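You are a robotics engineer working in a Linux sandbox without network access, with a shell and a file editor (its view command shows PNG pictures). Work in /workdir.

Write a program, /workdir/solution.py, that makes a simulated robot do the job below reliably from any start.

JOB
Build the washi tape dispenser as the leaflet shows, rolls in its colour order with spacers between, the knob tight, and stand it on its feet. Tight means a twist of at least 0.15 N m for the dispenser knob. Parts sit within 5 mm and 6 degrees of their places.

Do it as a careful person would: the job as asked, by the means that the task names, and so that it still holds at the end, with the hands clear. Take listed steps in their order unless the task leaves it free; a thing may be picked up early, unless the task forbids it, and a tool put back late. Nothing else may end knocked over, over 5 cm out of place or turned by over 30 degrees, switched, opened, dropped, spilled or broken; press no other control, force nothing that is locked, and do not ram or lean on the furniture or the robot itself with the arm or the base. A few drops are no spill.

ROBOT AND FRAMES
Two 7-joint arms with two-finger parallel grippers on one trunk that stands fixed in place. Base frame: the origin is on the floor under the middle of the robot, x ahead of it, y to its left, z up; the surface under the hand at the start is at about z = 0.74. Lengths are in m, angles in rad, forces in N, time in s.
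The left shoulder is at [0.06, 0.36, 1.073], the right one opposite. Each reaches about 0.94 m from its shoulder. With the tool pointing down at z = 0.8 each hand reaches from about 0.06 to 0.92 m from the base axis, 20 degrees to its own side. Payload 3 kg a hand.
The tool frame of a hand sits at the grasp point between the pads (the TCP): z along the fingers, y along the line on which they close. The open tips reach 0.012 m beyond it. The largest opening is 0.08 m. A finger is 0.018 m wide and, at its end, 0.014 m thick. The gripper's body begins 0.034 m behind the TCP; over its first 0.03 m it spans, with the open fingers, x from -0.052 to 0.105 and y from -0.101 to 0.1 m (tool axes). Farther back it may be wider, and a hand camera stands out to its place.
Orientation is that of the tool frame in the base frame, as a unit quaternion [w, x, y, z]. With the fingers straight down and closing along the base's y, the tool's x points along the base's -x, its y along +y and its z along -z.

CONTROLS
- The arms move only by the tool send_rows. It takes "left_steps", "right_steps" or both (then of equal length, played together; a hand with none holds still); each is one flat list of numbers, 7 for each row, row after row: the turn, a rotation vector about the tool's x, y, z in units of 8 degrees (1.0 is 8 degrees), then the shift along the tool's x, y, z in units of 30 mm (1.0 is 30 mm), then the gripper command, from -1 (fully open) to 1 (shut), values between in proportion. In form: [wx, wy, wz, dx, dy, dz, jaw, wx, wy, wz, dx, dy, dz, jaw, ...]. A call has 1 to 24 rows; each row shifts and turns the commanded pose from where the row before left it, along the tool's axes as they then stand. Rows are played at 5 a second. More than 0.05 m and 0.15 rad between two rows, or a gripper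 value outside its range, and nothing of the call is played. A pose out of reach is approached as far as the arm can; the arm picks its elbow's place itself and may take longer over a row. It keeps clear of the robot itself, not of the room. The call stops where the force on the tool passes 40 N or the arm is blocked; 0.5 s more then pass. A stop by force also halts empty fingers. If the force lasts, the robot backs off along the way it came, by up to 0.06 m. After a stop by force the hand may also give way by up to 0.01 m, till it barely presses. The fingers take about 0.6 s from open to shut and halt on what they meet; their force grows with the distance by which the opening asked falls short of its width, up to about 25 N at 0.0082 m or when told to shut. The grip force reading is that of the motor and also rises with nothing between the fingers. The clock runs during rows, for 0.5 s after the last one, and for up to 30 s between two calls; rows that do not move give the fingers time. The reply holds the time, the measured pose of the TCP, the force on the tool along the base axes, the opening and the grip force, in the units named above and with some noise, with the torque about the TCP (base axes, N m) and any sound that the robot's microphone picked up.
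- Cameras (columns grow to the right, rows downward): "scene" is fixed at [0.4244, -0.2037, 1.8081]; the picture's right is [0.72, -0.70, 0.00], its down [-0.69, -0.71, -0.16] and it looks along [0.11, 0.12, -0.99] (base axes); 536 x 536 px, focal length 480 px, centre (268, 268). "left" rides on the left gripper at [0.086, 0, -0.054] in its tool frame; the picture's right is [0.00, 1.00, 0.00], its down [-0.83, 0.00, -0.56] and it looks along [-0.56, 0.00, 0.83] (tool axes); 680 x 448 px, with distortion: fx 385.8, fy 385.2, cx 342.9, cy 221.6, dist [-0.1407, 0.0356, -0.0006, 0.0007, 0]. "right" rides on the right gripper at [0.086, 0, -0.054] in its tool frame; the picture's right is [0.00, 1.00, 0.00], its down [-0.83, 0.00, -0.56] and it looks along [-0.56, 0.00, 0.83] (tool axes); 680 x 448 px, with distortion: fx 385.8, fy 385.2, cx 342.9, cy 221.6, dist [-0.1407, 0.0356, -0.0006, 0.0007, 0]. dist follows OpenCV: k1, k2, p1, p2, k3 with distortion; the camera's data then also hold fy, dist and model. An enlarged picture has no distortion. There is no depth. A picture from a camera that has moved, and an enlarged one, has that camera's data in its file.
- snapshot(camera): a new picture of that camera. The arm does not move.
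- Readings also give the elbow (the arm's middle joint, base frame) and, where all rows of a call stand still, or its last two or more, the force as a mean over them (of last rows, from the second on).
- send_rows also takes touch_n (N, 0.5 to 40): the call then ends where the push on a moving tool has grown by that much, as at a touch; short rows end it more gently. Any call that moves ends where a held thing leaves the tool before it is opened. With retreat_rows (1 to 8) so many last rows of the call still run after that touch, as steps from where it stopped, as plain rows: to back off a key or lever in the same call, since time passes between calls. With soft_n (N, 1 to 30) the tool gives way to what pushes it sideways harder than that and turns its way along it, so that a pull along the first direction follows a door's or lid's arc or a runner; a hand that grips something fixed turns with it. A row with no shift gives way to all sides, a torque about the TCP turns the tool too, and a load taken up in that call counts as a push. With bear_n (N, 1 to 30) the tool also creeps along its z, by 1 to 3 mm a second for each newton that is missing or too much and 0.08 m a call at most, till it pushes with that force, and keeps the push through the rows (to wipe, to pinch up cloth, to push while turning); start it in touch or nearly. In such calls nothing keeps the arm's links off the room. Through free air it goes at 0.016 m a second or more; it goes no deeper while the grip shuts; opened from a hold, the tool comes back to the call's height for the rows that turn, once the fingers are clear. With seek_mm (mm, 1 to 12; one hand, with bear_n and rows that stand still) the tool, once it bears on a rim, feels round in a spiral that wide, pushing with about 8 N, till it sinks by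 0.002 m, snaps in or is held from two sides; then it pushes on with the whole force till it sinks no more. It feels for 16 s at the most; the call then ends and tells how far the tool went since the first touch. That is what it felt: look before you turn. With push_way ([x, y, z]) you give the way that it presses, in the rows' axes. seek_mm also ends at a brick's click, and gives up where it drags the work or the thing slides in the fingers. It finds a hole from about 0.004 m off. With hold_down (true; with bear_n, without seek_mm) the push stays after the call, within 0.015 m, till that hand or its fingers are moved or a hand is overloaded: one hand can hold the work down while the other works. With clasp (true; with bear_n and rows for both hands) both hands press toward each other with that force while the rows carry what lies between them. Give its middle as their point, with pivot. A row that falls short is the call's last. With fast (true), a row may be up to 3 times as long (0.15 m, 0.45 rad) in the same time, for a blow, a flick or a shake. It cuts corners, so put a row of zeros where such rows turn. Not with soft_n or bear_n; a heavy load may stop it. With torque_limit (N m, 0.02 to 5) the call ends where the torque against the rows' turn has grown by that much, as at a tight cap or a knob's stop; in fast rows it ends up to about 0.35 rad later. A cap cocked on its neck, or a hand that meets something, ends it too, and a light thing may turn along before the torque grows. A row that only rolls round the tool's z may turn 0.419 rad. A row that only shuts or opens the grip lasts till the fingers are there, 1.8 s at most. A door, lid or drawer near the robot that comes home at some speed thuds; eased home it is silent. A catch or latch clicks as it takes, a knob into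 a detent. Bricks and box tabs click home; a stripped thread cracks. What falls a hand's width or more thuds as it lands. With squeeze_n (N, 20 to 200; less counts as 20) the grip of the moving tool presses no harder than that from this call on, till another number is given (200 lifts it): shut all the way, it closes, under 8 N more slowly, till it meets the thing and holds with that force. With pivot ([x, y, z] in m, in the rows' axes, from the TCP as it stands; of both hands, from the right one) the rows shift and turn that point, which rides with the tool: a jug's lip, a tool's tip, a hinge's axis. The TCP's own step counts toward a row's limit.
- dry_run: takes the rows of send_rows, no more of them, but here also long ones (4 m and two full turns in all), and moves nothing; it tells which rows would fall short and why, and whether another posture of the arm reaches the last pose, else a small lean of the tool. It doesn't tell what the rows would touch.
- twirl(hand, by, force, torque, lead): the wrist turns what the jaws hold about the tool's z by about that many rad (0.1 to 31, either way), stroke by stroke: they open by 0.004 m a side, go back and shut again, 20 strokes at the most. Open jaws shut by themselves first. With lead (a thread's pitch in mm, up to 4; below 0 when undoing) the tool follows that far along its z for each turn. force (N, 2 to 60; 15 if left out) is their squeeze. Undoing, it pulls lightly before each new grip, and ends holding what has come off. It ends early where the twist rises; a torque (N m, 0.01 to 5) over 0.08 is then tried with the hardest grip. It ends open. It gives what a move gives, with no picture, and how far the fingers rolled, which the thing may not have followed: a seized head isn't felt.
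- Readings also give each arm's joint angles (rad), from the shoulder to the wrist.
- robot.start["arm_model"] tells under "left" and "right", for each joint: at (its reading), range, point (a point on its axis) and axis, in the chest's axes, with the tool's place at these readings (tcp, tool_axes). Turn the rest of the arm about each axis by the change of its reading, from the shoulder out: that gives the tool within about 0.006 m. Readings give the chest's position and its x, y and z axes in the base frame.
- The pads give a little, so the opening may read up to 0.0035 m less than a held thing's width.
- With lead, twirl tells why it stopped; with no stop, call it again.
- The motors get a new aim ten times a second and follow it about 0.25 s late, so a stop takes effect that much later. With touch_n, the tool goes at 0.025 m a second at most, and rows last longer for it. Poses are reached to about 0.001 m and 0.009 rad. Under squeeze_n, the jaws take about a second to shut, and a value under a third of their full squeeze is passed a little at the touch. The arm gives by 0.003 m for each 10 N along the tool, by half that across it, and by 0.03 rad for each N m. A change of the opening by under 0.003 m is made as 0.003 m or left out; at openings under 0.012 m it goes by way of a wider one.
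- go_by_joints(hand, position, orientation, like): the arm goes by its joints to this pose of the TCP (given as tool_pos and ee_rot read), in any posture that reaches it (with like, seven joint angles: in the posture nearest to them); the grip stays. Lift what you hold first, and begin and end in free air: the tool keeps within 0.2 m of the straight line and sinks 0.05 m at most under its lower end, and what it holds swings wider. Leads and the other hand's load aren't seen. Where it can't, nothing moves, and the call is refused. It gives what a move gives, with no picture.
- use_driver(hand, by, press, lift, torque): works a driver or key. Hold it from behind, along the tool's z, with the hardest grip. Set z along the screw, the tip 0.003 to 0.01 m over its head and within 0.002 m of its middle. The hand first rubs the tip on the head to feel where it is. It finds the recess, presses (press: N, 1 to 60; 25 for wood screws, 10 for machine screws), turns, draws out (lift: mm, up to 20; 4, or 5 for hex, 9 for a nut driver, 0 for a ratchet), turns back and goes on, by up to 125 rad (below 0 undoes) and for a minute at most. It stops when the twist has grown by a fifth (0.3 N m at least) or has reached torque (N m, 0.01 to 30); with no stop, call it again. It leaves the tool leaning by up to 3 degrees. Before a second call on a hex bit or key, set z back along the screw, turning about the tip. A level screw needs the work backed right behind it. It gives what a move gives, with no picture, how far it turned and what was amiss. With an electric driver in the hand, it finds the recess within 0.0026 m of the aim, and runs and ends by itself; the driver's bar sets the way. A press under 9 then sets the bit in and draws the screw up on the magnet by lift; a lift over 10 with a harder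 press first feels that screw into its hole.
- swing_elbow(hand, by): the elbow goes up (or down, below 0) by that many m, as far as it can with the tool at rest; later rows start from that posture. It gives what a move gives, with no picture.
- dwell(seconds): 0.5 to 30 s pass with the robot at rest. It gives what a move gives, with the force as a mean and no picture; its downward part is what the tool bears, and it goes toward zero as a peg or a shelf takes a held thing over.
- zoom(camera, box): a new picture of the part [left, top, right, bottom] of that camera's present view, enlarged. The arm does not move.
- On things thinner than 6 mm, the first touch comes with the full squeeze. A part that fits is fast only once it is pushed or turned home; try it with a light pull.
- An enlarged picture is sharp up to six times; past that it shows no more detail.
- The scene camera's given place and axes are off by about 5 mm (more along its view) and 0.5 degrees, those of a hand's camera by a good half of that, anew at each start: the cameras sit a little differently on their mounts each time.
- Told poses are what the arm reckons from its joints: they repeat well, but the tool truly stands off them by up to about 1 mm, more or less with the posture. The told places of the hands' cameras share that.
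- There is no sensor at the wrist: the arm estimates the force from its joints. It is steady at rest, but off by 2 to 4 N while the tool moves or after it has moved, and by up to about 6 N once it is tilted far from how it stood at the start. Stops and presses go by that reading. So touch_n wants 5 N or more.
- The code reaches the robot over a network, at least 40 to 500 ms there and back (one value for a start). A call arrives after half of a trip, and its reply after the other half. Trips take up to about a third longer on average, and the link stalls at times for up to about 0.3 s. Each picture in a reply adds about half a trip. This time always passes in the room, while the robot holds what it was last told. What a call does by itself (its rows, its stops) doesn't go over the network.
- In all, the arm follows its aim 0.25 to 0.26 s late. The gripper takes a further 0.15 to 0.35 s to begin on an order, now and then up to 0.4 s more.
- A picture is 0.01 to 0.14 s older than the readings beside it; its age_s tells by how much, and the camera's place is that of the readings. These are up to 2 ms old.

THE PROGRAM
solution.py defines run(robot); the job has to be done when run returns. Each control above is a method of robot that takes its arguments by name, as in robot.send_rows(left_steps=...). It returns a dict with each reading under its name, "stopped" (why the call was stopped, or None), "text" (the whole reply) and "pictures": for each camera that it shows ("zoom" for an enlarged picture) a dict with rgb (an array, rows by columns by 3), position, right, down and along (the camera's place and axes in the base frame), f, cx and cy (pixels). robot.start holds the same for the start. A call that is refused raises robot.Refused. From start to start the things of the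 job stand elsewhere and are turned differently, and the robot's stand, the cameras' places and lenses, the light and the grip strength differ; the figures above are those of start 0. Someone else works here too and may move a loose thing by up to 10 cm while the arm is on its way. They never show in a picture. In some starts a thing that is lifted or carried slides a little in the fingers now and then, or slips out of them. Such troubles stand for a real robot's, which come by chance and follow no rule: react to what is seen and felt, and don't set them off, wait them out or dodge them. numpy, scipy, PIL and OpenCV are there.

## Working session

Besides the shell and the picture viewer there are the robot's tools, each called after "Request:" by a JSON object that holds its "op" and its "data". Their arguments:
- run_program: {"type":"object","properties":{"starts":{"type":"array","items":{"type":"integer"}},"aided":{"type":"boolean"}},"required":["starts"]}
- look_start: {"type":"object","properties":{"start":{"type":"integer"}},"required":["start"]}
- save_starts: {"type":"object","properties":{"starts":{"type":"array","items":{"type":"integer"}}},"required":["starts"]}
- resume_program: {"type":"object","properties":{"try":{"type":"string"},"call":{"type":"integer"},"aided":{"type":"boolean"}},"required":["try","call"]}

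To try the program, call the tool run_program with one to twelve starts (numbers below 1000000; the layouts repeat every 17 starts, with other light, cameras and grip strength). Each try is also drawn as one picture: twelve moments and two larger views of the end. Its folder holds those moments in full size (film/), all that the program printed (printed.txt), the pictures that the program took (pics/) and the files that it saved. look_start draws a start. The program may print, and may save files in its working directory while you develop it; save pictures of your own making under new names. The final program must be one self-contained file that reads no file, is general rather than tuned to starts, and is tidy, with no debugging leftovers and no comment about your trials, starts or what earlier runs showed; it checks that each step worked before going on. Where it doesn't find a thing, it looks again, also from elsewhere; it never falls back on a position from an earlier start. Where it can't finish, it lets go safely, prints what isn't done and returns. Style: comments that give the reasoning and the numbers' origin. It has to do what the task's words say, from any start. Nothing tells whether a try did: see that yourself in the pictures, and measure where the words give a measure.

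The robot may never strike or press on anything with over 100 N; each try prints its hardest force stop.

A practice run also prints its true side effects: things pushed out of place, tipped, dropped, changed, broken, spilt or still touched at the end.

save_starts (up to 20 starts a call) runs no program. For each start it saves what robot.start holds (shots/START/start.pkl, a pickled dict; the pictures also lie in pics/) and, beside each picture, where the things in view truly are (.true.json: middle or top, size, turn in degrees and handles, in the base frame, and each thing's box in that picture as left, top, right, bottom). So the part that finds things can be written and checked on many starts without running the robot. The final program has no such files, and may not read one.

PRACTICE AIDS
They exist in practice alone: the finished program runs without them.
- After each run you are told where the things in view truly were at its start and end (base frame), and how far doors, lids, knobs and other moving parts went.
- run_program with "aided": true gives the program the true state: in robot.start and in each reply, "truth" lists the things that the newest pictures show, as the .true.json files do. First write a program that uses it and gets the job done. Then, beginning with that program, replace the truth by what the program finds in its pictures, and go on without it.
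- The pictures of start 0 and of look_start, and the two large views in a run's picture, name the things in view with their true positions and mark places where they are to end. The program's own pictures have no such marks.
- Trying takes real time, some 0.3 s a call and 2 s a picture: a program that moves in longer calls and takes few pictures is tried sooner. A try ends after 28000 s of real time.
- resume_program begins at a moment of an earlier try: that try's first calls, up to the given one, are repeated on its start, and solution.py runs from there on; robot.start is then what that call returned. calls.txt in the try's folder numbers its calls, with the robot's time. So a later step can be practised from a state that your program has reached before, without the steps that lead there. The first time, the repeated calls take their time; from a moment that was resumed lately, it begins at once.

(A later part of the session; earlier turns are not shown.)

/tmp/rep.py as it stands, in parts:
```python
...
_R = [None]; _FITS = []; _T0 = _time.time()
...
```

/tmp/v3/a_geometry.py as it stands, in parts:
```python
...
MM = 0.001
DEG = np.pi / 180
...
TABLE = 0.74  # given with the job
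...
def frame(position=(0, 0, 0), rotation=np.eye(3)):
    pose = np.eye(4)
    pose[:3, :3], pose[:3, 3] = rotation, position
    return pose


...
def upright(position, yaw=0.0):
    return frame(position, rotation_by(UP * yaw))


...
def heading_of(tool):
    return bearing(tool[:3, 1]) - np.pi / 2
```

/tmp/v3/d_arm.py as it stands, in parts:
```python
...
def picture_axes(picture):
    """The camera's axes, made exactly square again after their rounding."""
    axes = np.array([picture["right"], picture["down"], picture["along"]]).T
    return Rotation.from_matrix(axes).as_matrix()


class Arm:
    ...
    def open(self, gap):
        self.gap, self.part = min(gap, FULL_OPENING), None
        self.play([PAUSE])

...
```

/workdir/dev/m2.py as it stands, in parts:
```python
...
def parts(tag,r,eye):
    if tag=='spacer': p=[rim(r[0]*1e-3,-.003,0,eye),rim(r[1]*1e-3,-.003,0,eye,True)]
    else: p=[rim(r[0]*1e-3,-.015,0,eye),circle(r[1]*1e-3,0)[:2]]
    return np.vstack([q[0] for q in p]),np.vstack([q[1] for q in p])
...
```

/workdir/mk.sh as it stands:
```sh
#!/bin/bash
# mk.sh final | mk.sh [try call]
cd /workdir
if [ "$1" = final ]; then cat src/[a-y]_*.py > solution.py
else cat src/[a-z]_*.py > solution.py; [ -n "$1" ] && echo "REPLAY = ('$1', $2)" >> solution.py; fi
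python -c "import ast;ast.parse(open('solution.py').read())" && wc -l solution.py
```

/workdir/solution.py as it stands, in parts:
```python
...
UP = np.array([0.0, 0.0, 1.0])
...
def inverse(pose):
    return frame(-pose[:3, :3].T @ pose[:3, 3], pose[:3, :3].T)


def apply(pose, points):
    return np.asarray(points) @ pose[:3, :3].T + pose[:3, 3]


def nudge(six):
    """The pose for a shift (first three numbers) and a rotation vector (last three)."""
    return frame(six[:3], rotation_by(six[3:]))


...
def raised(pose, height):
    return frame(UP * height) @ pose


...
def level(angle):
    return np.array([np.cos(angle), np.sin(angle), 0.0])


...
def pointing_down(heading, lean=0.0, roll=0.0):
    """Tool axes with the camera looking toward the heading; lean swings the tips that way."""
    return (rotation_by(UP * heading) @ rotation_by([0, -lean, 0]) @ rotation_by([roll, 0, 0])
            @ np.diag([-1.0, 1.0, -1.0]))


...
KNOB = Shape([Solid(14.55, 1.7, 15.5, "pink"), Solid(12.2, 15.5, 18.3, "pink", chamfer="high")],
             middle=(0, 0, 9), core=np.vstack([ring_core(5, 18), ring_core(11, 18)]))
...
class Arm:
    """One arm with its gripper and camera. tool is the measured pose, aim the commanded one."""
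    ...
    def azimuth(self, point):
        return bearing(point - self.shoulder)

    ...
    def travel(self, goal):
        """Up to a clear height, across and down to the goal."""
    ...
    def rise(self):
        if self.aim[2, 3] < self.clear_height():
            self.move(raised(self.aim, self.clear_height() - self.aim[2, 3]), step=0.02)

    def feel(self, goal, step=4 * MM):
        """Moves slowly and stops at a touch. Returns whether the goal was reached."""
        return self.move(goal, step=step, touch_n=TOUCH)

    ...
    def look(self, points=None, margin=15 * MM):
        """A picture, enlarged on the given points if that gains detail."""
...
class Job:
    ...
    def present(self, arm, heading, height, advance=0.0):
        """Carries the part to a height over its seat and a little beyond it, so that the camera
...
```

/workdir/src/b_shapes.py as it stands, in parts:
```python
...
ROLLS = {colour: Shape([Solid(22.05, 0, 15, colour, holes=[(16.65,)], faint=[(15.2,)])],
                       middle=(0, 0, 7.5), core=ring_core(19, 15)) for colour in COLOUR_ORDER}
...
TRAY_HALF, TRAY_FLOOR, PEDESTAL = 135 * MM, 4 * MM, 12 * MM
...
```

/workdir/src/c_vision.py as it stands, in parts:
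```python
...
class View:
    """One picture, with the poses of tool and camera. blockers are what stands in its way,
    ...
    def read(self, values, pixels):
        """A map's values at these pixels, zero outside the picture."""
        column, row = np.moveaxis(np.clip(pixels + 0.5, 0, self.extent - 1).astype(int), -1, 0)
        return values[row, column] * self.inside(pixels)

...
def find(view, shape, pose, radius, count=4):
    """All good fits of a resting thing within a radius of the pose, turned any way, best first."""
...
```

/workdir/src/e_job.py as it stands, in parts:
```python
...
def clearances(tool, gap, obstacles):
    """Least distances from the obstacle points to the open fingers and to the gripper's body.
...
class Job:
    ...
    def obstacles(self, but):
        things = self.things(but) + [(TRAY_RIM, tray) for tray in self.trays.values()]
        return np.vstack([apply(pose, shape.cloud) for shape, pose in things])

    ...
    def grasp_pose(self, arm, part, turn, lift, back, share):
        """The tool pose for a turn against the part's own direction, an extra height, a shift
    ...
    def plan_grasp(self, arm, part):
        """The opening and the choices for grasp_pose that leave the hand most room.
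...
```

View /workdir/view/a.png

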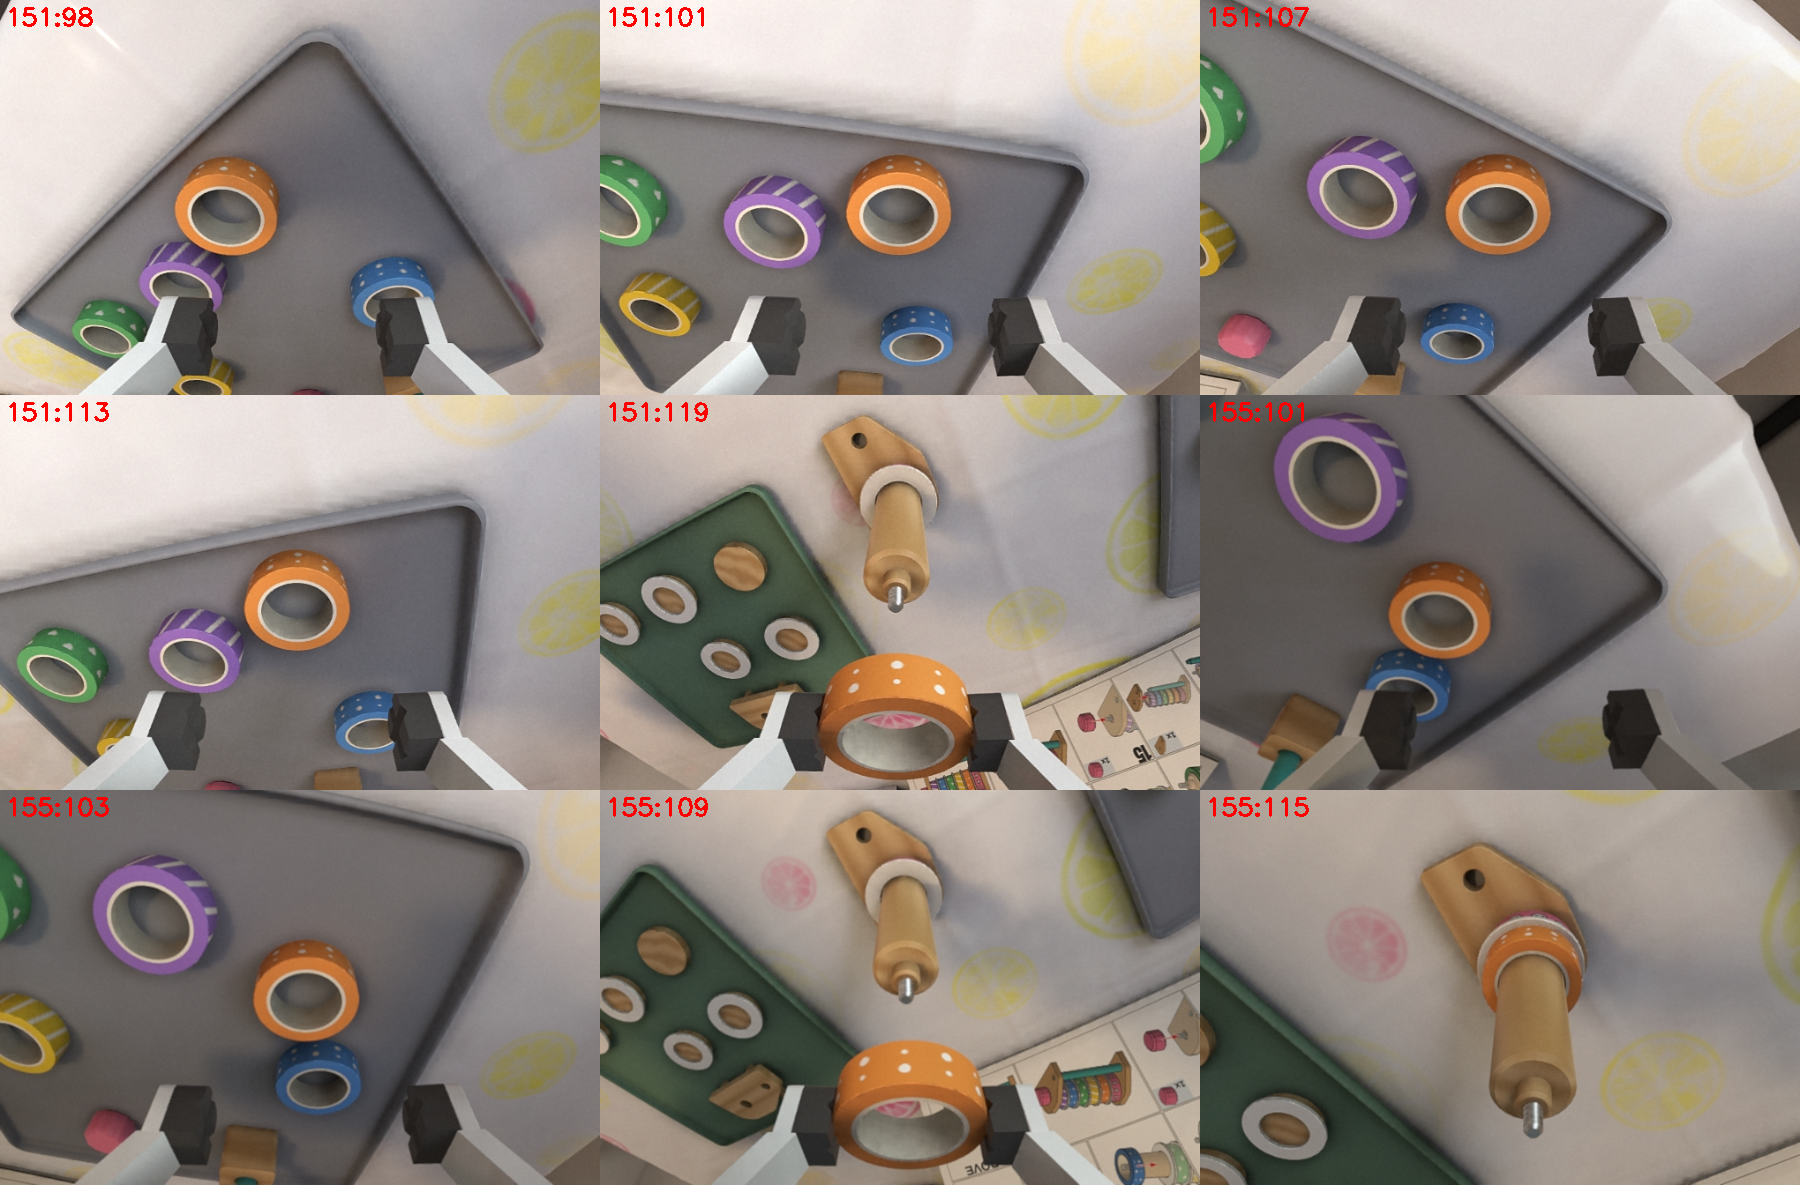

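```bash
cd /workdir; export OMP_NUM_THREADS=1; cat runs/040_start151/pics/101_left.json; echo; cat > dev/where.py <<'E'
"""dev: where.py RUN n... : rolls' places in the pictures of a run without a record"""
import sys,glob,json
exec(''.join(open(f).read() for f in sorted(glob.glob('/workdir/src/[a-y]_*.py')))); cv2.setNumThreads(1)
def load(run,n):
    f=glob.glob(f'/workdir/runs/{run}/pics/{n:03d}_*.png')[0]; j=json.load(open(f[:-3]+'json')); j['rgb']=cv2.imread(f)[...,::-1]
    return j
if __name__=='__main__':
  first=load(sys.argv[1],int(sys.argv[2]))
  px=first['rgb'][:300].reshape(-1,3).astype(float); b=px.sum(1); gains=200/np.median(px[b>=np.percentile(b,70)],axis=0)
  for n in sys.argv[2:]:
    p=load(sys.argv[1],int(n)); cam=frame(p['position'],picture_axes(p)); v=View(p,cam,np.eye(4),gains,[])
    c=cam[:3,3]+cam[:3,2]*(0.75-cam[2,3])/cam[2,2]
    print(n,{k:[(f[0][:2,3]*1e3).round().tolist() for f in find(v,s,upright([*c[:2],TABLE+TRAY_FLOOR]),0.2)[:1]] for k,s in ROLLS.items()})
E
python dev/where.py 040_start151 41 57 64 89 98 101 107 113 143; ls runs/040_start151/pics/*.png | head -20 | xargs -n1 basename | tr '\n' ' '; python dev/where.py 040_start155 41 60 101 103 134;  sed -n 78,100p runs/040_start155/calls.txt | tr '\n' ';'
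```

```text
{"position": [0.5848, 0.4204, 0.8729], "right": [-0.1092, 0.994, -0.0015], "down": [0.8206, 0.0911, 0.5642], "along": [0.561, 0.0604, -0.8256], "f": 385.8, "cx": 342.9, "cy": 221.6, "fy": 385.2, "dist": [-0.1407, 0.0356, -0.0006, 0.0007, 0], "model": "radial", "age_s": 0.048}
41 {'pink': [], 'orange': [], 'yellow': [], 'green': [], 'blue': [], 'purple': []}
57 {'pink': [[770.0, 369.0]], 'orange': [], 'yellow': [[767.0, 289.0]], 'green': [], 'blue': [[773.0, 450.0]], 'purple': []}
64 {'pink': [], 'orange': [], 'yellow': [], 'green': [], 'blue': [], 'purple': []}
89 {'pink': [], 'orange': [[694.0, 454.0]], 'yellow': [], 'green': [], 'blue': [], 'purple': [[691.0, 373.0]]}
98 {'pink': [], 'orange': [[671.0, 427.0]], 'yellow': [], 'green': [[684.0, 290.0]], 'blue': [], 'purple': []}
101 {'pink': [], 'orange': [[674.0, 428.0]], 'yellow': [[767.0, 288.0]], 'green': [], 'blue': [[773.0, 449.0]], 'purple': [[690.0, 372.0]]}
107 {'pink': [], 'orange': [[675.0, 429.0]], 'yellow': [], 'green': [], 'blue': [[774.0, 450.0]], 'purple': [[692.0, 373.0]]}
113 {'pink': [], 'orange': [[673.0, 427.0]], 'yellow': [], 'green': [[686.0, 291.0]], 'blue': [], 'purple': [[692.0, 371.0]]}
143 {'pink': [], 'orange': [], 'yellow': [[764.0, 288.0]], 'green': [[684.0, 292.0]], 'blue': [], 'purple': []}
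000_left.png 000_right.png 000_scene.png 004_left.png 006_left.png 009_left.png 011_left.png 014_left.png 016_left.png 019_left.png 022_right.png 025_right.png 027_right.png 030_right.png 032_right.png 035_right.png 037_right.png 041_left.png 044_left.png 055_left.png 41 {'pink': [], 'orange': [], 'yellow': [[614.0, 185.0]], 'green': [], 'blue': [], 'purple': []}
60 {'pink': [[607.0, 264.0]], 'orange': [], 'yellow': [[614.0, 183.0]], 'green': [], 'blue': [[600.0, 345.0]], 'purple': []}
101 {'pink': [], 'orange': [[546.0, 322.0]], 'yellow': [], 'green': [], 'blue': [], 'purple': [[526.0, 256.0]]}
103 {'pink': [], 'orange': [[547.0, 322.0]], 'yellow': [], 'green': [], 'blue': [[600.0, 344.0]], 'purple': [[527.0, 256.0]]}
134 {'pink': [], 'orange': [], 'yellow': [[614.0, 183.0]], 'green': [[534.0, 176.0]], 'blue': [], 'purple': []}
78 145.1 s send_rows;79 148.9 s send_rows;80 149.1 s snapshot;81 154.3 s send_rows;82 154.4 s snapshot;83 157.2 s send_rows;84 158.7 s send_rows;85 160.2 s send_rows;86 164.5 s send_rows;87 164.7 s snapshot;88 167.0 s send_rows;89 169.3 s send_rows;90 170.4 s send_rows;91 172.1 s send_rows;92 172.3 s zoom;93 175.9 s send_rows;94 179.3 s send_rows;95 179.5 s snapshot;96 180.8 s send_rows;97 182.1 s send_rows;98 183.8 s send_rows;99 187.3 s send_rows;100 187.5 s snapshot;
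```

```bash
cd /workdir; export OMP_NUM_THREADS=1; cat > dev/plan151.py <<'E'
import sys,glob,pickle,types
exec(''.join(open(f).read() for f in sorted(glob.glob('/workdir/src/[a-y]_*.py')))); cv2.setNumThreads(1)
st=pickle.load(open('/workdir/shots/15/start.pkl','rb'))
job=Job(types.SimpleNamespace(start=st))
P={'orange roll':(673,427),'yellow roll':(764,291),'green roll':(684,294),'blue roll':(771,451),'purple roll':(687,374),'rail':(851,418),'knob':(848,323)}
for p in job.parts:
    if p.name in P: p.pose=upright([P[p.name][0]*MM,P[p.name][1]*MM,TABLE+p.perch])
job.trays={'left':upright([.769,.371,TABLE],-2*DEG)}
part=job.parts[2]; arm=job.left
for k in range(3):
    gap,*plan=job.plan_grasp(arm,part); tool=job.grasp_pose(arm,part,*plan)
    print(gap,np.degrees(plan[0]),plan[1:],np.degrees(heading_of(tool)),clearances(tool,gap,job.obstacles(part))); part.misses.append(tool)
for t in range(-110,111,10):
    print(t,[np.round(np.array(clearances(job.grasp_pose(arm,part,t*DEG,l,0,0),g,job.obstacles(part)))*1e3,1) for l in (0,.004) for g in (.0594,.0514)])
E
python dev/plan151.py
```

```text
0.0514 -29.999999999999996 [0, 0, 0] -23.743942965295904 (np.float64(0.001341886763686638), np.float64(0.033499999999999946))
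0.0514 -29.999999999999996 [0, 0, 0] -23.743942965295904 (np.float64(0.001341886763686638), np.float64(0.033499999999999946))
0.0514 -29.999999999999996 [0, 0, 0] -23.743942965295904 (np.float64(0.001341886763686638), np.float64(0.033499999999999946))
-110 [array([ 0. , 33.5]), array([ 0. , 33.5]), array([ 0. , 37.5]), array([ 0. , 37.5])]
-100 [array([ 0. , 33.5]), array([ 0. , 33.5]), array([ 0. , 37.5]), array([ 0. , 37.5])]
-90 [array([ 0. , 33.5]), array([ 0. , 33.5]), array([ 0. , 37.5]), array([ 0. , 37.5])]
-80 [array([ 0. , 33.5]), array([ 0. , 33.5]), array([ 0. , 37.5]), array([ 0. , 37.5])]
-70 [array([ 0. , 33.5]), array([ 0. , 33.5]), array([ 0. , 37.5]), array([ 0. , 37.5])]
-60 [array([ 0. , 33.5]), array([ 0. , 33.5]), array([ 0. , 37.5]), array([ 0. , 37.5])]
-50 [array([ 0. , 33.5]), array([ 0. , 33.5]), array([ 0. , 37.5]), array([ 0. , 37.5])]
-40 [array([ 0. , 33.5]), array([ 0. , 33.5]), array([ 0. , 37.5]), array([ 0. , 37.5])]
-30 [array([ 0. , 33.5]), array([ 1.3, 33.5]), array([ 0. , 37.5]), array([ 1.3, 37.5])]
-20 [array([ 0. , 33.5]), array([ 0. , 33.5]), array([ 0. , 37.5]), array([ 0. , 37.5])]
-10 [array([ 0. , 33.5]), array([ 0. , 33.5]), array([ 0. , 37.5]), array([ 0. , 37.5])]
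0 [array([ 0. , 33.5]), array([ 0. , 33.5]), array([ 0. , 37.5]), array([ 0. , 37.5])]
10 [array([ 0. , 33.5]), array([ 0. , 33.5]), array([ 0. , 37.5]), array([ 0. , 37.5])]
20 [array([ 0. , 33.5]), array([ 0. , 33.5]), array([ 0. , 37.5]), array([ 0. , 37.5])]
30 [array([ 0. , 33.5]), array([ 0. , 33.5]), array([ 0. , 37.5]), array([ 0. , 37.5])]
40 [array([ 0. , 33.5]), array([ 0. , 33.5]), array([ 0. , 37.5]), array([ 0. , 37.5])]
50 [array([ 0. , 33.5]), array([ 0. , 33.5]), array([ 0. , 37.5]), array([ 0. , 37.5])]
60 [array([ 0. , 33.5]), array([ 0. , 33.5]), array([ 0. , 37.5]), array([ 0. , 37.5])]
70 [array([ 0. , 33.5]), array([ 0. , 33.5]), array([ 0. , 37.5]), array([ 0. , 37.5])]
80 [array([ 0. , 33.5]), array([ 0. , 33.5]), array([ 0. , 37.5]), array([ 0. , 37.5])]
90 [array([ 0. , 33.5]), array([ 0. , 33.5]), array([ 0. , 37.5]), array([ 0. , 37.5])]
100 [array([ 0. , 33.5]), array([ 0. , 33.5]), array([ 0. , 37.5]), array([ 0. , 37.5])]
110 [array([ 0. , 33.5]), array([ 0. , 33.5]), array([ 0. , 37.5]), array([ 0. , 37.5])]
```

View /workdir/view/b.png

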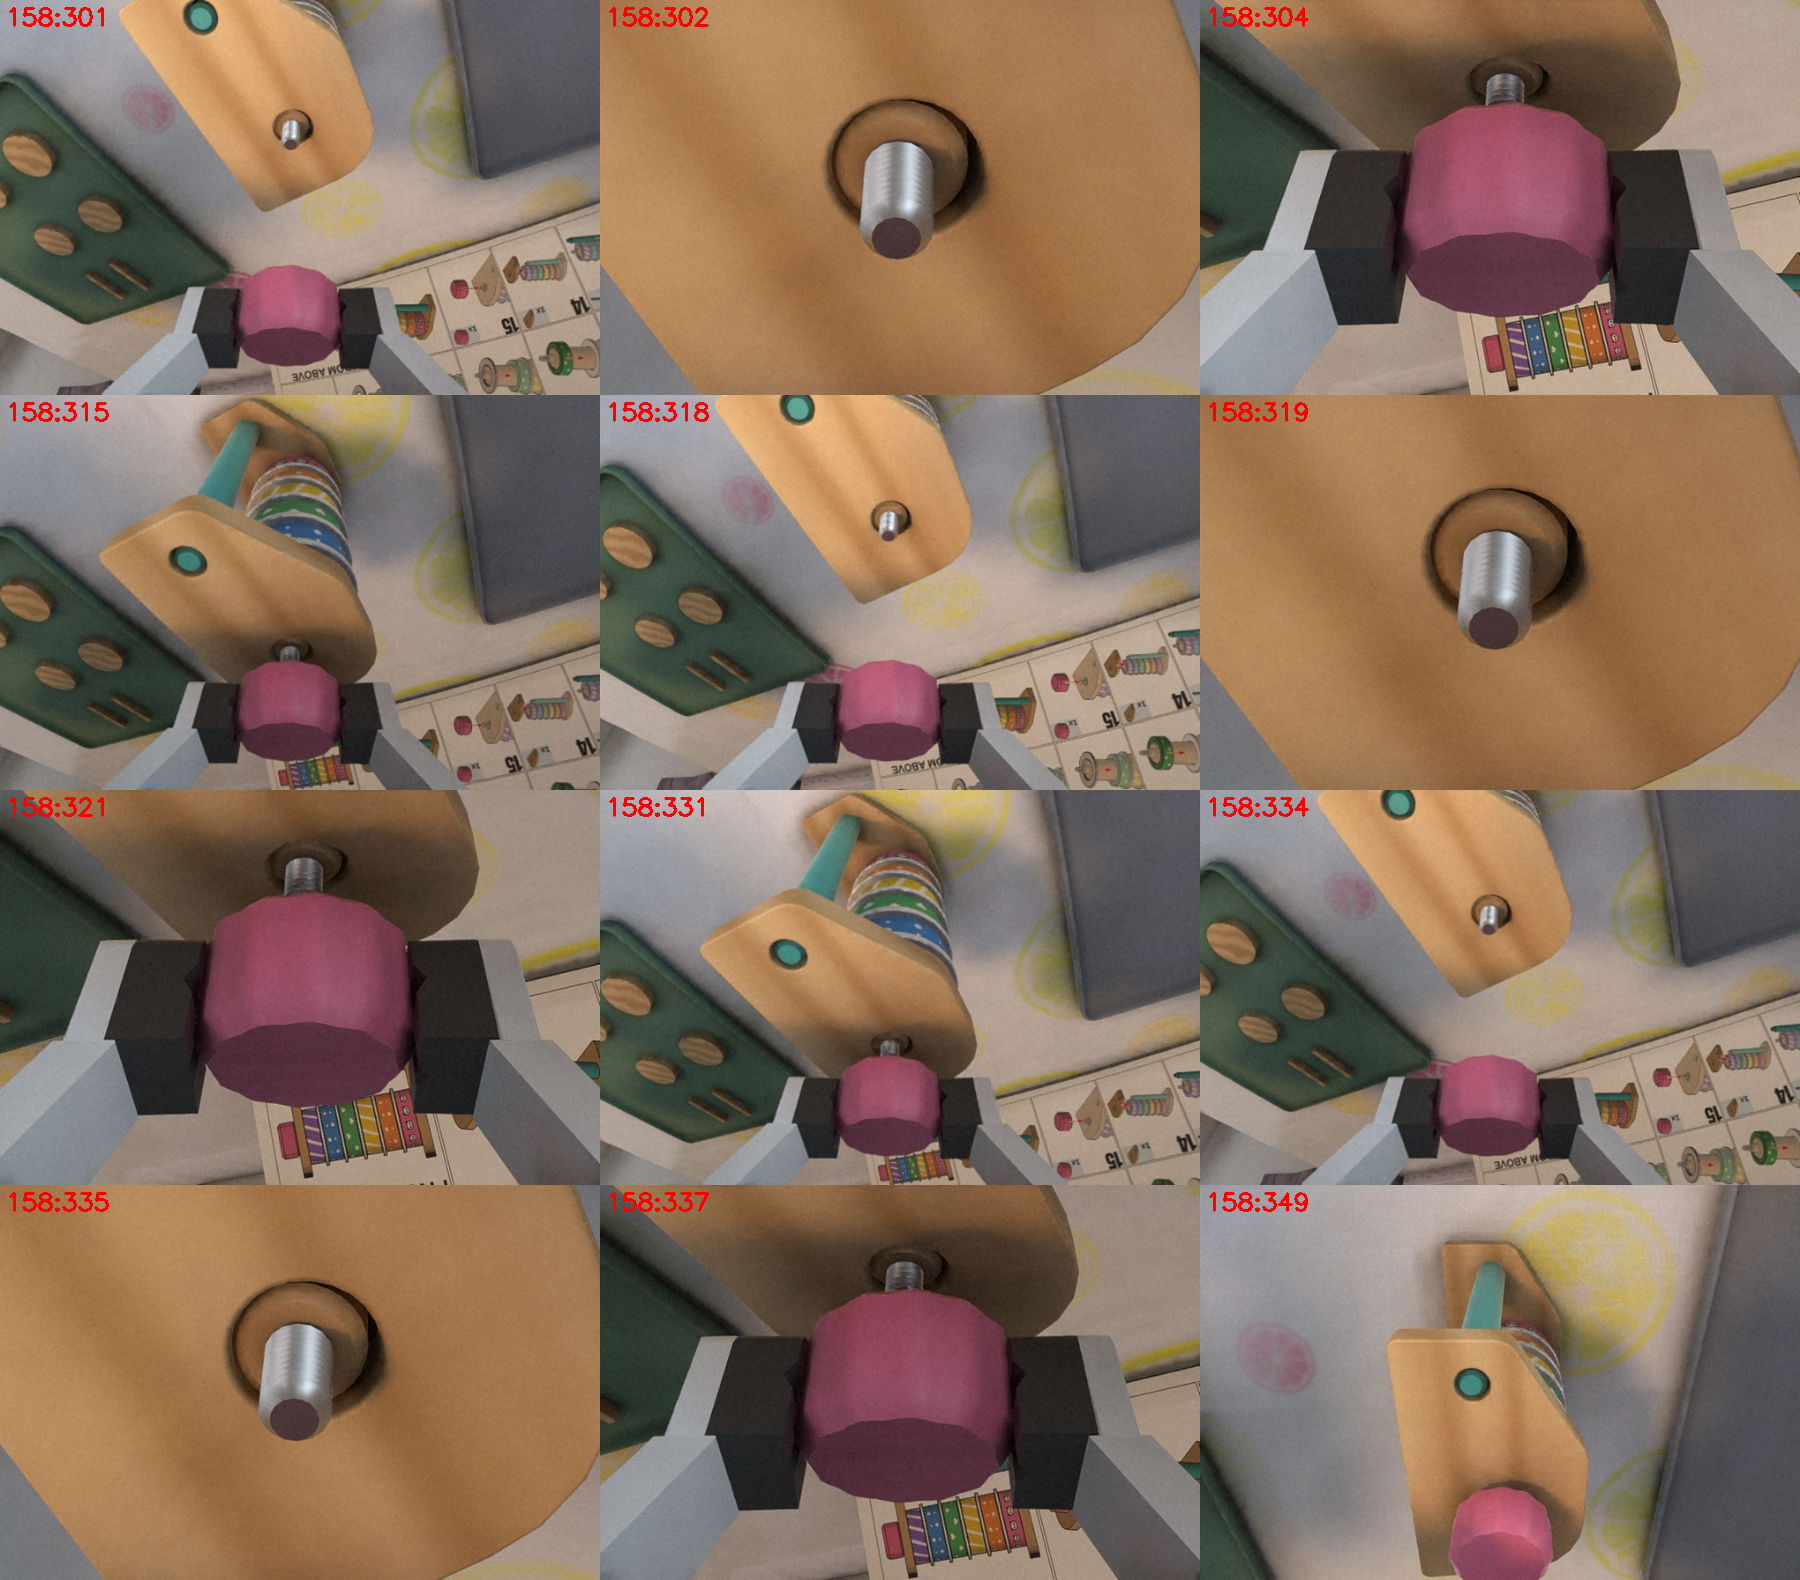

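```bash
cd /workdir; sed -n 236,296p runs/040_start158/calls.txt | awk '{printf "%s:%s:%s ", $1,$2,substr($4,1,2)}'; ls runs/040_start158/pics/*.png | xargs -n1 basename | tail -26 | head -16 | tr '\n' ' '
```

```text
236:456.4:se 237:456.7:sn 238:458.2:zo 239:458.8:zo 240:461.1:se 241:461.4:zo 242:462.7:se 243:463.7:se 244:464.9:se 245:465.9:se 246:466.9:se 247:467.9:se 248:468.9:se 249:472.2:se 250:473.4:se 251:475.1:se 252:475.4:zo 253:478.8:se 254:482.3:se 255:482.6:sn 256:484.2:se 257:486.1:se 258:488.0:se 259:491.8:se 260:492.1:sn 261:493.6:zo 262:495.3:se 263:495.6:zo 264:496.9:se 265:497.9:se 266:498.9:se 267:499.9:se 268:500.9:se 269:502.0:se 270:503.0:se 271:505.0:se 272:506.4:se 273:506.7:sn 274:508.2:se 275:509.7:se 276:510.0:sn 277:511.5:zo 278:513.2:se 279:513.5:zo 280:514.9:se 281:515.9:se 282:517.0:se 283:518.0:se 284:519.0:se 285:520.0:se 286:521.0:se 287:523.0:se 288:524.4:se 289:524.8:sn 290:526.3:se 291:527.7:se 292:528.0:sn 293:529.5:zo 294:531.2:se 295:531.5:zo 296:532.9:se 302_zoom.png 304_zoom.png 315_left.png 318_left.png 319_zoom.png 321_zoom.png 331_left.png 334_left.png 335_zoom.png 337_zoom.png 349_zoom.png 351_left.png 361_left.png 369_left.png 378_left.png 388_left.png 
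```

```bash
cd /workdir; cat > dev/knob_test.py <<'E'

# ---- dev experiment: true offset of the knob from the stud before it is lowered
SKIP_RINGS = True
def _report(job, arm, tag):
    view = arm.look()
    t = {x["name"].split()[-1]: x for x in _R[0].truth}
    if "knob" in t and "side" in t:
        print(" K", tag, "knob", (np.array(t["knob"]["centre"]) * 1e3).round(1), "tilt", t["knob"]["tilt"], "believed", (apply(view.tool @ arm.held, KNOB.middle) * 1e3).round(1),
              "axle", t.get("axle", {}).get("centre"), t.get("axle", {}).get("yaw"), "stud believed", (job._stud[:2, 3] * 1e3).round(1), "aim-tool", ((arm.aim - arm.tool)[:3, 3] * 1e3).round(1))
_line_up = Job.line_up
def line_up(self, arm, seat, heading, height):
    if arm.part.shape is KNOB:
        self._stud = seat
        for k in range(3):
            _line_up(self, arm, seat, heading, height); _report(self, arm, k)
            if k < 2: arm.rise(); self.present(arm, heading, 0.04, 0.03)
    else: _line_up(self, arm, seat, heading, height)
Job.line_up = line_up
_correct = Arm.correct
def correct(self, goal, point, tolerance):
    move, errs = Arm.move, []
    def m(s, *a, **k):
        errs.append(((point - apply(s.tool @ inverse(goal), point)) * 1e3).round(2).tolist()); return move(s, *a, **k)
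    Arm.move = m
    try: _correct(self, goal, point, tolerance)
    finally: Arm.move = move
    print(" C", errs)
Arm.correct = correct
_init = Job.__init__
def _new_init(self, robot):
    _init(self, robot)
    self.todo = self.todo[:-2] + [("look", lambda: print(" K end", [(x["name"], x["centre"]) for x in _R[0].truth if "knob" in x["name"]]))]
Job.__init__ = _new_init
E
./mk.sh; cat dev/knob_test.py >> solution.py
```

```text
2000 solution.py
```

Request:
{"op": "run_program", "data": {"starts": [158,141,151,150], "aided": true}}

```text
start 158: the program ran to its end; ended at 202 s after 103 calls; force stops 0; side effects: none; picture: runs/041_start158/film.png
truly, at the start (base frame, m): dispenser axle middle [0.863, -0.094, 0.808], turned 25.0 degrees; pink washi roll middle [0.766, 0.222, 0.751], turned -95.0 degrees; spacer disc middle [0.707, -0.24, 0.753], turned -90.0 degrees; orange washi roll middle [0.692, 0.308, 0.751], turned -95.0 degrees; spacer disc middle [0.707, -0.32, 0.753], turned -90.0 degrees; yellow washi roll middle [0.76, 0.143, 0.751], turned -95.0 degrees; spacer disc middle [0.708, -0.4, 0.753], turned -90.0 degrees; green washi roll middle [0.68, 0.149, 0.751], turned -95.0 degrees; spacer disc middle [0.787, -0.24, 0.753], turned -90.0 degrees; blue washi roll middle [0.772, 0.302, 0.751], turned -95.0 degrees; spacer disc middle [0.787, -0.32, 0.753], turned -90.0 degrees; purple washi roll middle [0.686, 0.229, 0.751], turned -95.0 degrees; tape rail middle [0.852, 0.266, 0.809], turned -95.0 degrees; dispenser side middle [0.869, -0.314, 0.756], turned -180.0 degrees; dispenser knob middle [0.844, 0.171, 0.753], turned -95.0 degrees; green spacer tray middle [0.789, -0.32, 0.746], turned -90.0 degrees
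truly, at the end (base frame, m): dispenser axle middle [0.7, -0.003, 0.808], turned -94.0 degrees; pink washi roll middle [0.766, 0.222, 0.751], turned -95.0 degrees; spacer disc middle [0.707, -0.24, 0.753], turned -90.0 degrees; orange washi roll middle [0.692, 0.308, 0.751], turned -95.0 degrees; spacer disc middle [0.707, -0.32, 0.753], turned -90.0 degrees; yellow washi roll middle [0.76, 0.143, 0.751], turned -95.0 degrees; spacer disc middle [0.708, -0.4, 0.753], turned -90.0 degrees; green washi roll middle [0.68, 0.149, 0.751], turned -95.0 degrees; spacer disc middle [0.787, -0.24, 0.753], turned -90.0 degrees; blue washi roll middle [0.772, 0.302, 0.751], turned -95.0 degrees; spacer disc middle [0.787, -0.32, 0.753], turned -90.0 degrees; purple washi roll middle [0.686, 0.229, 0.751], turned -95.0 degrees; tape rail middle [0.668, -0.007, 0.802], turned -81.0 degrees; dispenser side middle [0.869, -0.314, 0.756], turned -180.0 degrees; dispenser knob middle [0.844, 0.171, 0.753], turned -95.0 degrees; green spacer tray middle [0.789, -0.32, 0.746], turned -90.0 degrees
[0 t=0] wall 05:08:56
[85 t=163] Trying again to fit the side: the fingers missed the tray's pedestal.
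[90 t=173] Trying again to fit the side: the fingers missed the tray's pedestal.
[95 t=184] Trying again to fit the side: the fingers missed the tray's pedestal.
[100 t=195] Stopped: the fingers missed the tray's pedestal. Not done: fit the side; fit the knob; look.
[103 t=202] end wall 05:13:59

start 141: the program ran to its end; ended at 172 s after 100 calls; force stops 0; side effects: none; picture: runs/041_start141/film.png
truly, at the start (base frame, m): dispenser axle middle [0.863, -0.094, 0.808], turned 25.0 degrees; pink washi roll middle [0.766, 0.222, 0.751], turned -95.0 degrees; spacer disc middle [0.707, -0.24, 0.753], turned -90.0 degrees; orange washi roll middle [0.692, 0.308, 0.751], turned -95.0 degrees; spacer disc middle [0.707, -0.32, 0.753], turned -90.0 degrees; yellow washi roll middle [0.76, 0.143, 0.751], turned -95.0 degrees; spacer disc middle [0.708, -0.4, 0.753], turned -90.0 degrees; green washi roll middle [0.68, 0.149, 0.751], turned -95.0 degrees; spacer disc middle [0.787, -0.24, 0.753], turned -90.0 degrees; blue washi roll middle [0.772, 0.302, 0.751], turned -95.0 degrees; spacer disc middle [0.787, -0.32, 0.753], turned -90.0 degrees; purple washi roll middle [0.686, 0.229, 0.751], turned -95.0 degrees; tape rail middle [0.852, 0.266, 0.809], turned -95.0 degrees; dispenser side middle [0.869, -0.314, 0.756], turned -180.0 degrees; dispenser knob middle [0.844, 0.171, 0.753], turned -95.0 degrees; green spacer tray middle [0.789, -0.32, 0.746], turned -90.0 degrees
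truly, at the end (base frame, m): dispenser axle middle [0.701, 0.001, 0.808], turned -93.0 degrees; pink washi roll middle [0.766, 0.222, 0.751], turned -95.0 degrees; spacer disc middle [0.707, -0.24, 0.753], turned -90.0 degrees; orange washi roll middle [0.692, 0.308, 0.751], turned -95.0 degrees; spacer disc middle [0.708, -0.321, 0.753], turned -90.0 degrees; yellow washi roll middle [0.76, 0.143, 0.751], turned -95.0 degrees; spacer disc middle [0.708, -0.4, 0.753], turned -90.0 degrees; green washi roll middle [0.68, 0.149, 0.751], turned -95.0 degrees; spacer disc middle [0.787, -0.24, 0.753], turned -90.0 degrees; blue washi roll middle [0.772, 0.302, 0.751], turned -95.0 degrees; spacer disc middle [0.787, -0.32, 0.753], turned -90.0 degrees; purple washi roll middle [0.686, 0.229, 0.751], turned -95.0 degrees; tape rail middle [0.67, -0.002, 0.802], turned -81.0 degrees; dispenser side middle [0.869, -0.314, 0.756], turned -180.0 degrees; dispenser knob middle [0.844, 0.171, 0.753], turned -95.0 degrees; green spacer tray middle [0.789, -0.32, 0.746], turned -90.0 degrees
[0 t=0] wall 05:08:56
[82 t=139] Trying again to fit the side: the fingers missed the tray's pedestal.
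[87 t=148] Trying again to fit the side: the fingers missed the tray's pedestal.
[92 t=157] Trying again to fit the side: the fingers missed the tray's pedestal.
[97 t=166] Stopped: the fingers missed the tray's pedestal. Not done: fit the side; fit the knob; look.
[100 t=172] end wall 05:13:25

start 151: the program ran to its end; ended at 156 s after 84 calls; force stops 0; side effects: none; picture: runs/041_start151/film.png
truly, at the start (base frame, m): dispenser axle middle [0.735, 0.135, 0.808], turned 148.0 degrees; pink washi roll middle [0.767, 0.371, 0.751], turned -92.0 degrees; spacer disc middle [0.714, -0.087, 0.753], turned -93.0 degrees; orange washi roll middle [0.691, 0.454, 0.751], turned -92.0 degrees; spacer disc middle [0.71, -0.167, 0.753], turned -93.0 degrees; yellow washi roll middle [0.764, 0.291, 0.751], turned -92.0 degrees; spacer disc middle [0.706, -0.247, 0.753], turned -93.0 degrees; green washi roll middle [0.684, 0.294, 0.751], turned -92.0 degrees; spacer disc middle [0.794, -0.091, 0.753], turned -93.0 degrees; blue washi roll middle [0.771, 0.451, 0.751], turned -92.0 degrees; spacer disc middle [0.79, -0.171, 0.753], turned -93.0 degrees; purple washi roll middle [0.687, 0.374, 0.751], turned -92.0 degrees; tape rail middle [0.851, 0.418, 0.809], turned -92.0 degrees; dispenser side middle [0.872, -0.17, 0.756], turned 177.0 degrees; dispenser knob middle [0.848, 0.323, 0.753], turned -92.0 degrees; grey tape tray middle [0.769, 0.371, 0.757], turned -92.0 degrees
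truly, at the end (base frame, m): dispenser axle middle [0.703, 0.051, 0.808], turned -90.0 degrees; pink washi roll middle [0.767, 0.371, 0.751], turned -92.0 degrees; spacer disc middle [0.714, -0.087, 0.753], turned -93.0 degrees; spacer disc middle [0.71, -0.167, 0.753], turned -93.0 degrees; yellow washi roll middle [0.764, 0.291, 0.751], turned -92.0 degrees; spacer disc middle [0.706, -0.247, 0.753], turned -93.0 degrees; green washi roll middle [0.684, 0.294, 0.751], turned -92.0 degrees; spacer disc middle [0.794, -0.091, 0.753], turned -93.0 degrees; blue washi roll middle [0.771, 0.451, 0.751], turned -92.0 degrees; spacer disc middle [0.79, -0.171, 0.753], turned -93.0 degrees; purple washi roll middle [0.687, 0.374, 0.751], turned -92.0 degrees; tape rail middle [0.672, 0.045, 0.802], turned -87.0 degrees; dispenser side middle [0.872, -0.17, 0.756], turned 177.0 degrees; dispenser knob middle [0.848, 0.323, 0.753], turned -92.0 degrees; grey tape tray middle [0.769, 0.371, 0.757], turned -92.0 degrees; green spacer tray middle [0.792, -0.171, 0.746], turned -93.0 degrees
[0 t=0] wall 05:08:55
[66 t=122] Trying again to fit the side: the fingers missed the tray's pedestal.
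[71 t=132] Trying again to fit the side: the fingers missed the tray's pedestal.
[76 t=141] Trying again to fit the side: the fingers missed the tray's pedestal.
[81 t=150] Stopped: the fingers missed the tray's pedestal. Not done: fit the side; fit the knob; look.
[84 t=156] end wall 05:12:52

start 150: the program ran to its end; ended at 237 s after 140 calls; force stops 0; side effects: none; picture: runs/041_start150/film.png
truly, at the start (base frame, m): dispenser axle middle [0.838, -0.109, 0.808], turned -24.0 degrees; pink washi roll middle [0.735, 0.236, 0.751], turned -95.0 degrees; spacer disc middle [0.671, -0.248, 0.753], turned -91.0 degrees; orange washi roll middle [0.662, 0.322, 0.751], turned -95.0 degrees; spacer disc middle [0.67, -0.328, 0.753], turned -91.0 degrees; yellow washi roll middle [0.729, 0.156, 0.751], turned -95.0 degrees; spacer disc middle [0.668, -0.408, 0.753], turned -91.0 degrees; green washi roll middle [0.649, 0.163, 0.751], turned -95.0 degrees; spacer disc middle [0.751, -0.25, 0.753], turned -91.0 degrees; blue washi roll middle [0.742, 0.316, 0.751], turned -95.0 degrees; spacer disc middle [0.75, -0.33, 0.753], turned -91.0 degrees; purple washi roll middle [0.656, 0.243, 0.751], turned -95.0 degrees; tape rail middle [0.821, 0.279, 0.809], turned -95.0 degrees; dispenser side middle [0.832, -0.326, 0.756], turned 179.0 degrees; dispenser knob middle [0.813, 0.184, 0.753], turned -95.0 degrees; green spacer tray middle [0.752, -0.33, 0.746], turned -91.0 degrees
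truly, at the end (base frame, m): dispenser axle middle [0.667, -0.007, 0.808], turned -95.0 degrees; pink washi roll middle [0.735, 0.236, 0.751], turned -95.0 degrees; spacer disc middle [0.671, -0.248, 0.753], turned -91.0 degrees; orange washi roll middle [0.662, 0.322, 0.751], turned -95.0 degrees; spacer disc middle [0.67, -0.328, 0.753], turned -91.0 degrees; yellow washi roll middle [0.729, 0.156, 0.751], turned -95.0 degrees; spacer disc middle [0.668, -0.408, 0.753], turned -91.0 degrees; green washi roll middle [0.649, 0.163, 0.751], turned -95.0 degrees; spacer disc middle [0.751, -0.25, 0.753], turned -91.0 degrees; blue washi roll middle [0.742, 0.316, 0.751], turned -95.0 degrees; spacer disc middle [0.75, -0.33, 0.753], turned -91.0 degrees; purple washi roll middle [0.656, 0.243, 0.751], turned -95.0 degrees; tape rail middle [0.635, -0.01, 0.802], turned -84.0 degrees; dispenser side middle [0.667, -0.007, 0.861], turned -95.0 degrees; dispenser knob middle [0.679, -0.006, 0.88], turned -112.0 degrees; green spacer tray middle [0.752, -0.33, 0.746], turned -91.0 degrees
[0 t=0] wall 05:08:55
[140 t=237] end wall 05:15:25
```

```bash
cd /workdir; grep "^ K\|^ C\|lower\|close_up\|measure_held" runs/041_start150/log.txt | grep -v " fit " | tail -22 | cut -c1-260
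```

```text
[75 t=145 w=219] lower left 0.5 F 1.9
[86 t=166 w=256] measure_held [ 0.3 -0.1  1.8] axis [0.2 0.1] true dispenser side d=[ 3.3 -1.2 -1.1] yaw -95.0 tilt 0
[87 t=166 w=259] close_up [678.5  -7.  739.9] yaw -5.2 tilt 0.0
[88 t=166 w=262] close_up [634.5 -10.9 741. ] yaw -5.2 tilt 0.0
[90 t=170 w=268] measure_held [0.3 0.  1.7] axis [0.3 0.1] true dispenser side d=[ 3.6 -1.7 -0.9] yaw -95.0 tilt 0
 C [[-1.11, -0.46, -0.51]]
[93 t=176 w=278] lower left 0.5 F -0.7
[104 t=196 w=311] measure_held [ 0.2  0.  -1.1] axis [-0.5 -0.2] true dispenser knob d=[0.2 0.2 0.6] yaw -112.0 tilt 0
[105 t=196 w=314] close_up [679.   -6.3 740. ] yaw -5.4 tilt 0.0
[107 t=199 w=320] measure_held [ 0.1  0.  -1.1] axis [-0.3 -0.1] true dispenser knob d=[0.5 0.1 0.3] yaw -112.0 tilt 1
 C [[-0.31, -0.47, 0.58], [-0.41, -0.47, 0.58], [0.68, 0.4, -0.02], [-0.31, -0.37, -0.12], [-0.31, -0.37, -0.12], [-0.31, -0.37, -0.12]]
 K 0 knob [679.  -7. 887.] tilt 1 believed [678.6  -6.9 887. ] axle [0.666, -0.007, 0.808] -95.0 stud believed [679.   -6.3] aim-tool [ 0.3 -0.3  0.5]
[118 t=210 w=341] measure_held [ 0.2  0.  -1.1] axis [-0.4 -0.2] true dispenser knob d=[-0.5  0.2  0.1] yaw -112.0 tilt 0
[120 t=212 w=346] measure_held [ 0.1  0.  -1.1] axis [-0.3 -0.1] true dispenser knob d=[ 0.1  0.1 -0. ] yaw -112.0 tilt 1
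 C [[-0.09, -0.46, 0.18], [-0.09, -0.46, 0.18], [-0.09, -0.46, 0.18], [-0.09, -0.46, 0.18], [-0.09, -0.46, 0.18], [-0.09, -0.46, 0.18]]
 K 1 knob [679.  -6. 887.] tilt 1 believed [679.1  -6.4 887.4] axle [0.666, -0.007, 0.808] -95.0 stud believed [679.   -6.3] aim-tool [-0.4 -1.2  0.2]
[131 t=224 w=366] measure_held [ 0.2  0.  -1.1] axis [-0.3 -0.1] true dispenser knob d=[-0.4 -0.5 -0.1] yaw -112.0 tilt 1
[133 t=226 w=372] measure_held [-0.   0.  -1.1] axis [-0.2  0.2] true dispenser knob d=[ 0.3 -0.4  0. ] yaw -112.0 tilt 1
 C []
 K 2 knob [679.  -6. 887.] tilt 0 believed [679.1  -6.3 887. ] axle [0.666, -0.007, 0.808] -95.0 stud believed [679.   -6.3] aim-tool [ 0.1 -0.1  0.1]
[136 t=230 w=380] lower left 1.5 F 1.9
 K end [('dispenser knob', [0.679, -0.006, 0.88])]
```

```bash
cd /workdir; cat > dev/lag_test.py <<'E'

# ---- dev experiment: error at the end of a short descent, for several ways of correcting
def _err(arm, goal, point): return point - apply(arm.tool @ inverse(goal), point)
def _A(arm, goal, point):
    for n, share in enumerate((0.7, 0.5, 0.5, 0.3, 0.3, 0.3)):
        e = _err(arm, goal, point)
        if np.hypot(*e[:2]) < 0.35 * MM: return n
        arm.move(frame(e * share) @ arm.aim)
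    return 6
def _D(side, up, shares=(1, 0.7, 0.7, 0.5)):
    def f(arm, goal, point):
        for n, share in enumerate((None,) + shares):
            e = _err(arm, goal, point)
            if share and np.hypot(*e[:2]) < 0.3 * MM: return n
            aim = frame(e * (share or 0)) @ arm.aim
            arm.move(aim @ frame([0, side, -up]), aim, step=0.005)
        return n + 1
    return f
def _N(arm, goal, point): return 0
def run(robot):
    import random
    rnd = np.random.default_rng(int(abs(robot.start["pictures"]["left"]["rgb"].sum())) % 1000)
    arms = [Arm(robot, s) for s in ("left", "right")]
    arm, other = arms if rnd.random() < 0.75 else arms[::-1]
    other.travel(frame([0.55, 0.4 * other.outward, 1.0], pointing_down(0)))
    log = []
    for trial in range(13):
        place = np.array([rnd.uniform(0.57, 0.72), rnd.uniform(-0.11, 0.1) * arm.outward, 0.935])
        heading = arm.azimuth(place) + rnd.choice([0, 0, 25 * DEG])
        base = frame(place, pointing_down(heading, rnd.choice([0, 7 * DEG])))
        for name, f in (("A", _A), ("D34", _D(3 * MM, 4 * MM)), ("D04", _D(0, 4 * MM)), ("N", _N)):
            arm.travel(frame(UP * 0.033 + 0.03 * level(heading)) @ base)
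            arm.move(base, step=0.02)
            goal = frame(rnd.normal(0, 0.4 * MM, 3)) @ base @ nudge([0, 0, 0, *rnd.normal(0, 0.004, 2), 0])
            point = goal[:3, 3] - UP * 0.015
            arm.move(goal)
            n = f(arm, goal, point); before = _err(arm, goal, point); wind = (arm.aim - arm.tool)[:3, 3]
            arm.feel(raised(arm.aim, -4 * MM), 1.5 * MM)
            after = _err(arm, raised(goal, -4 * MM), point - UP * 4 * MM)
            log.append((name, n, before, after, wind, heading, arm.side)); _pickle.dump(log, open("lag.pkl", "wb"))
    arm.rise()
E
./mk.sh; cat dev/lag_test.py >> solution.py
```

```text
2000 solution.py
```

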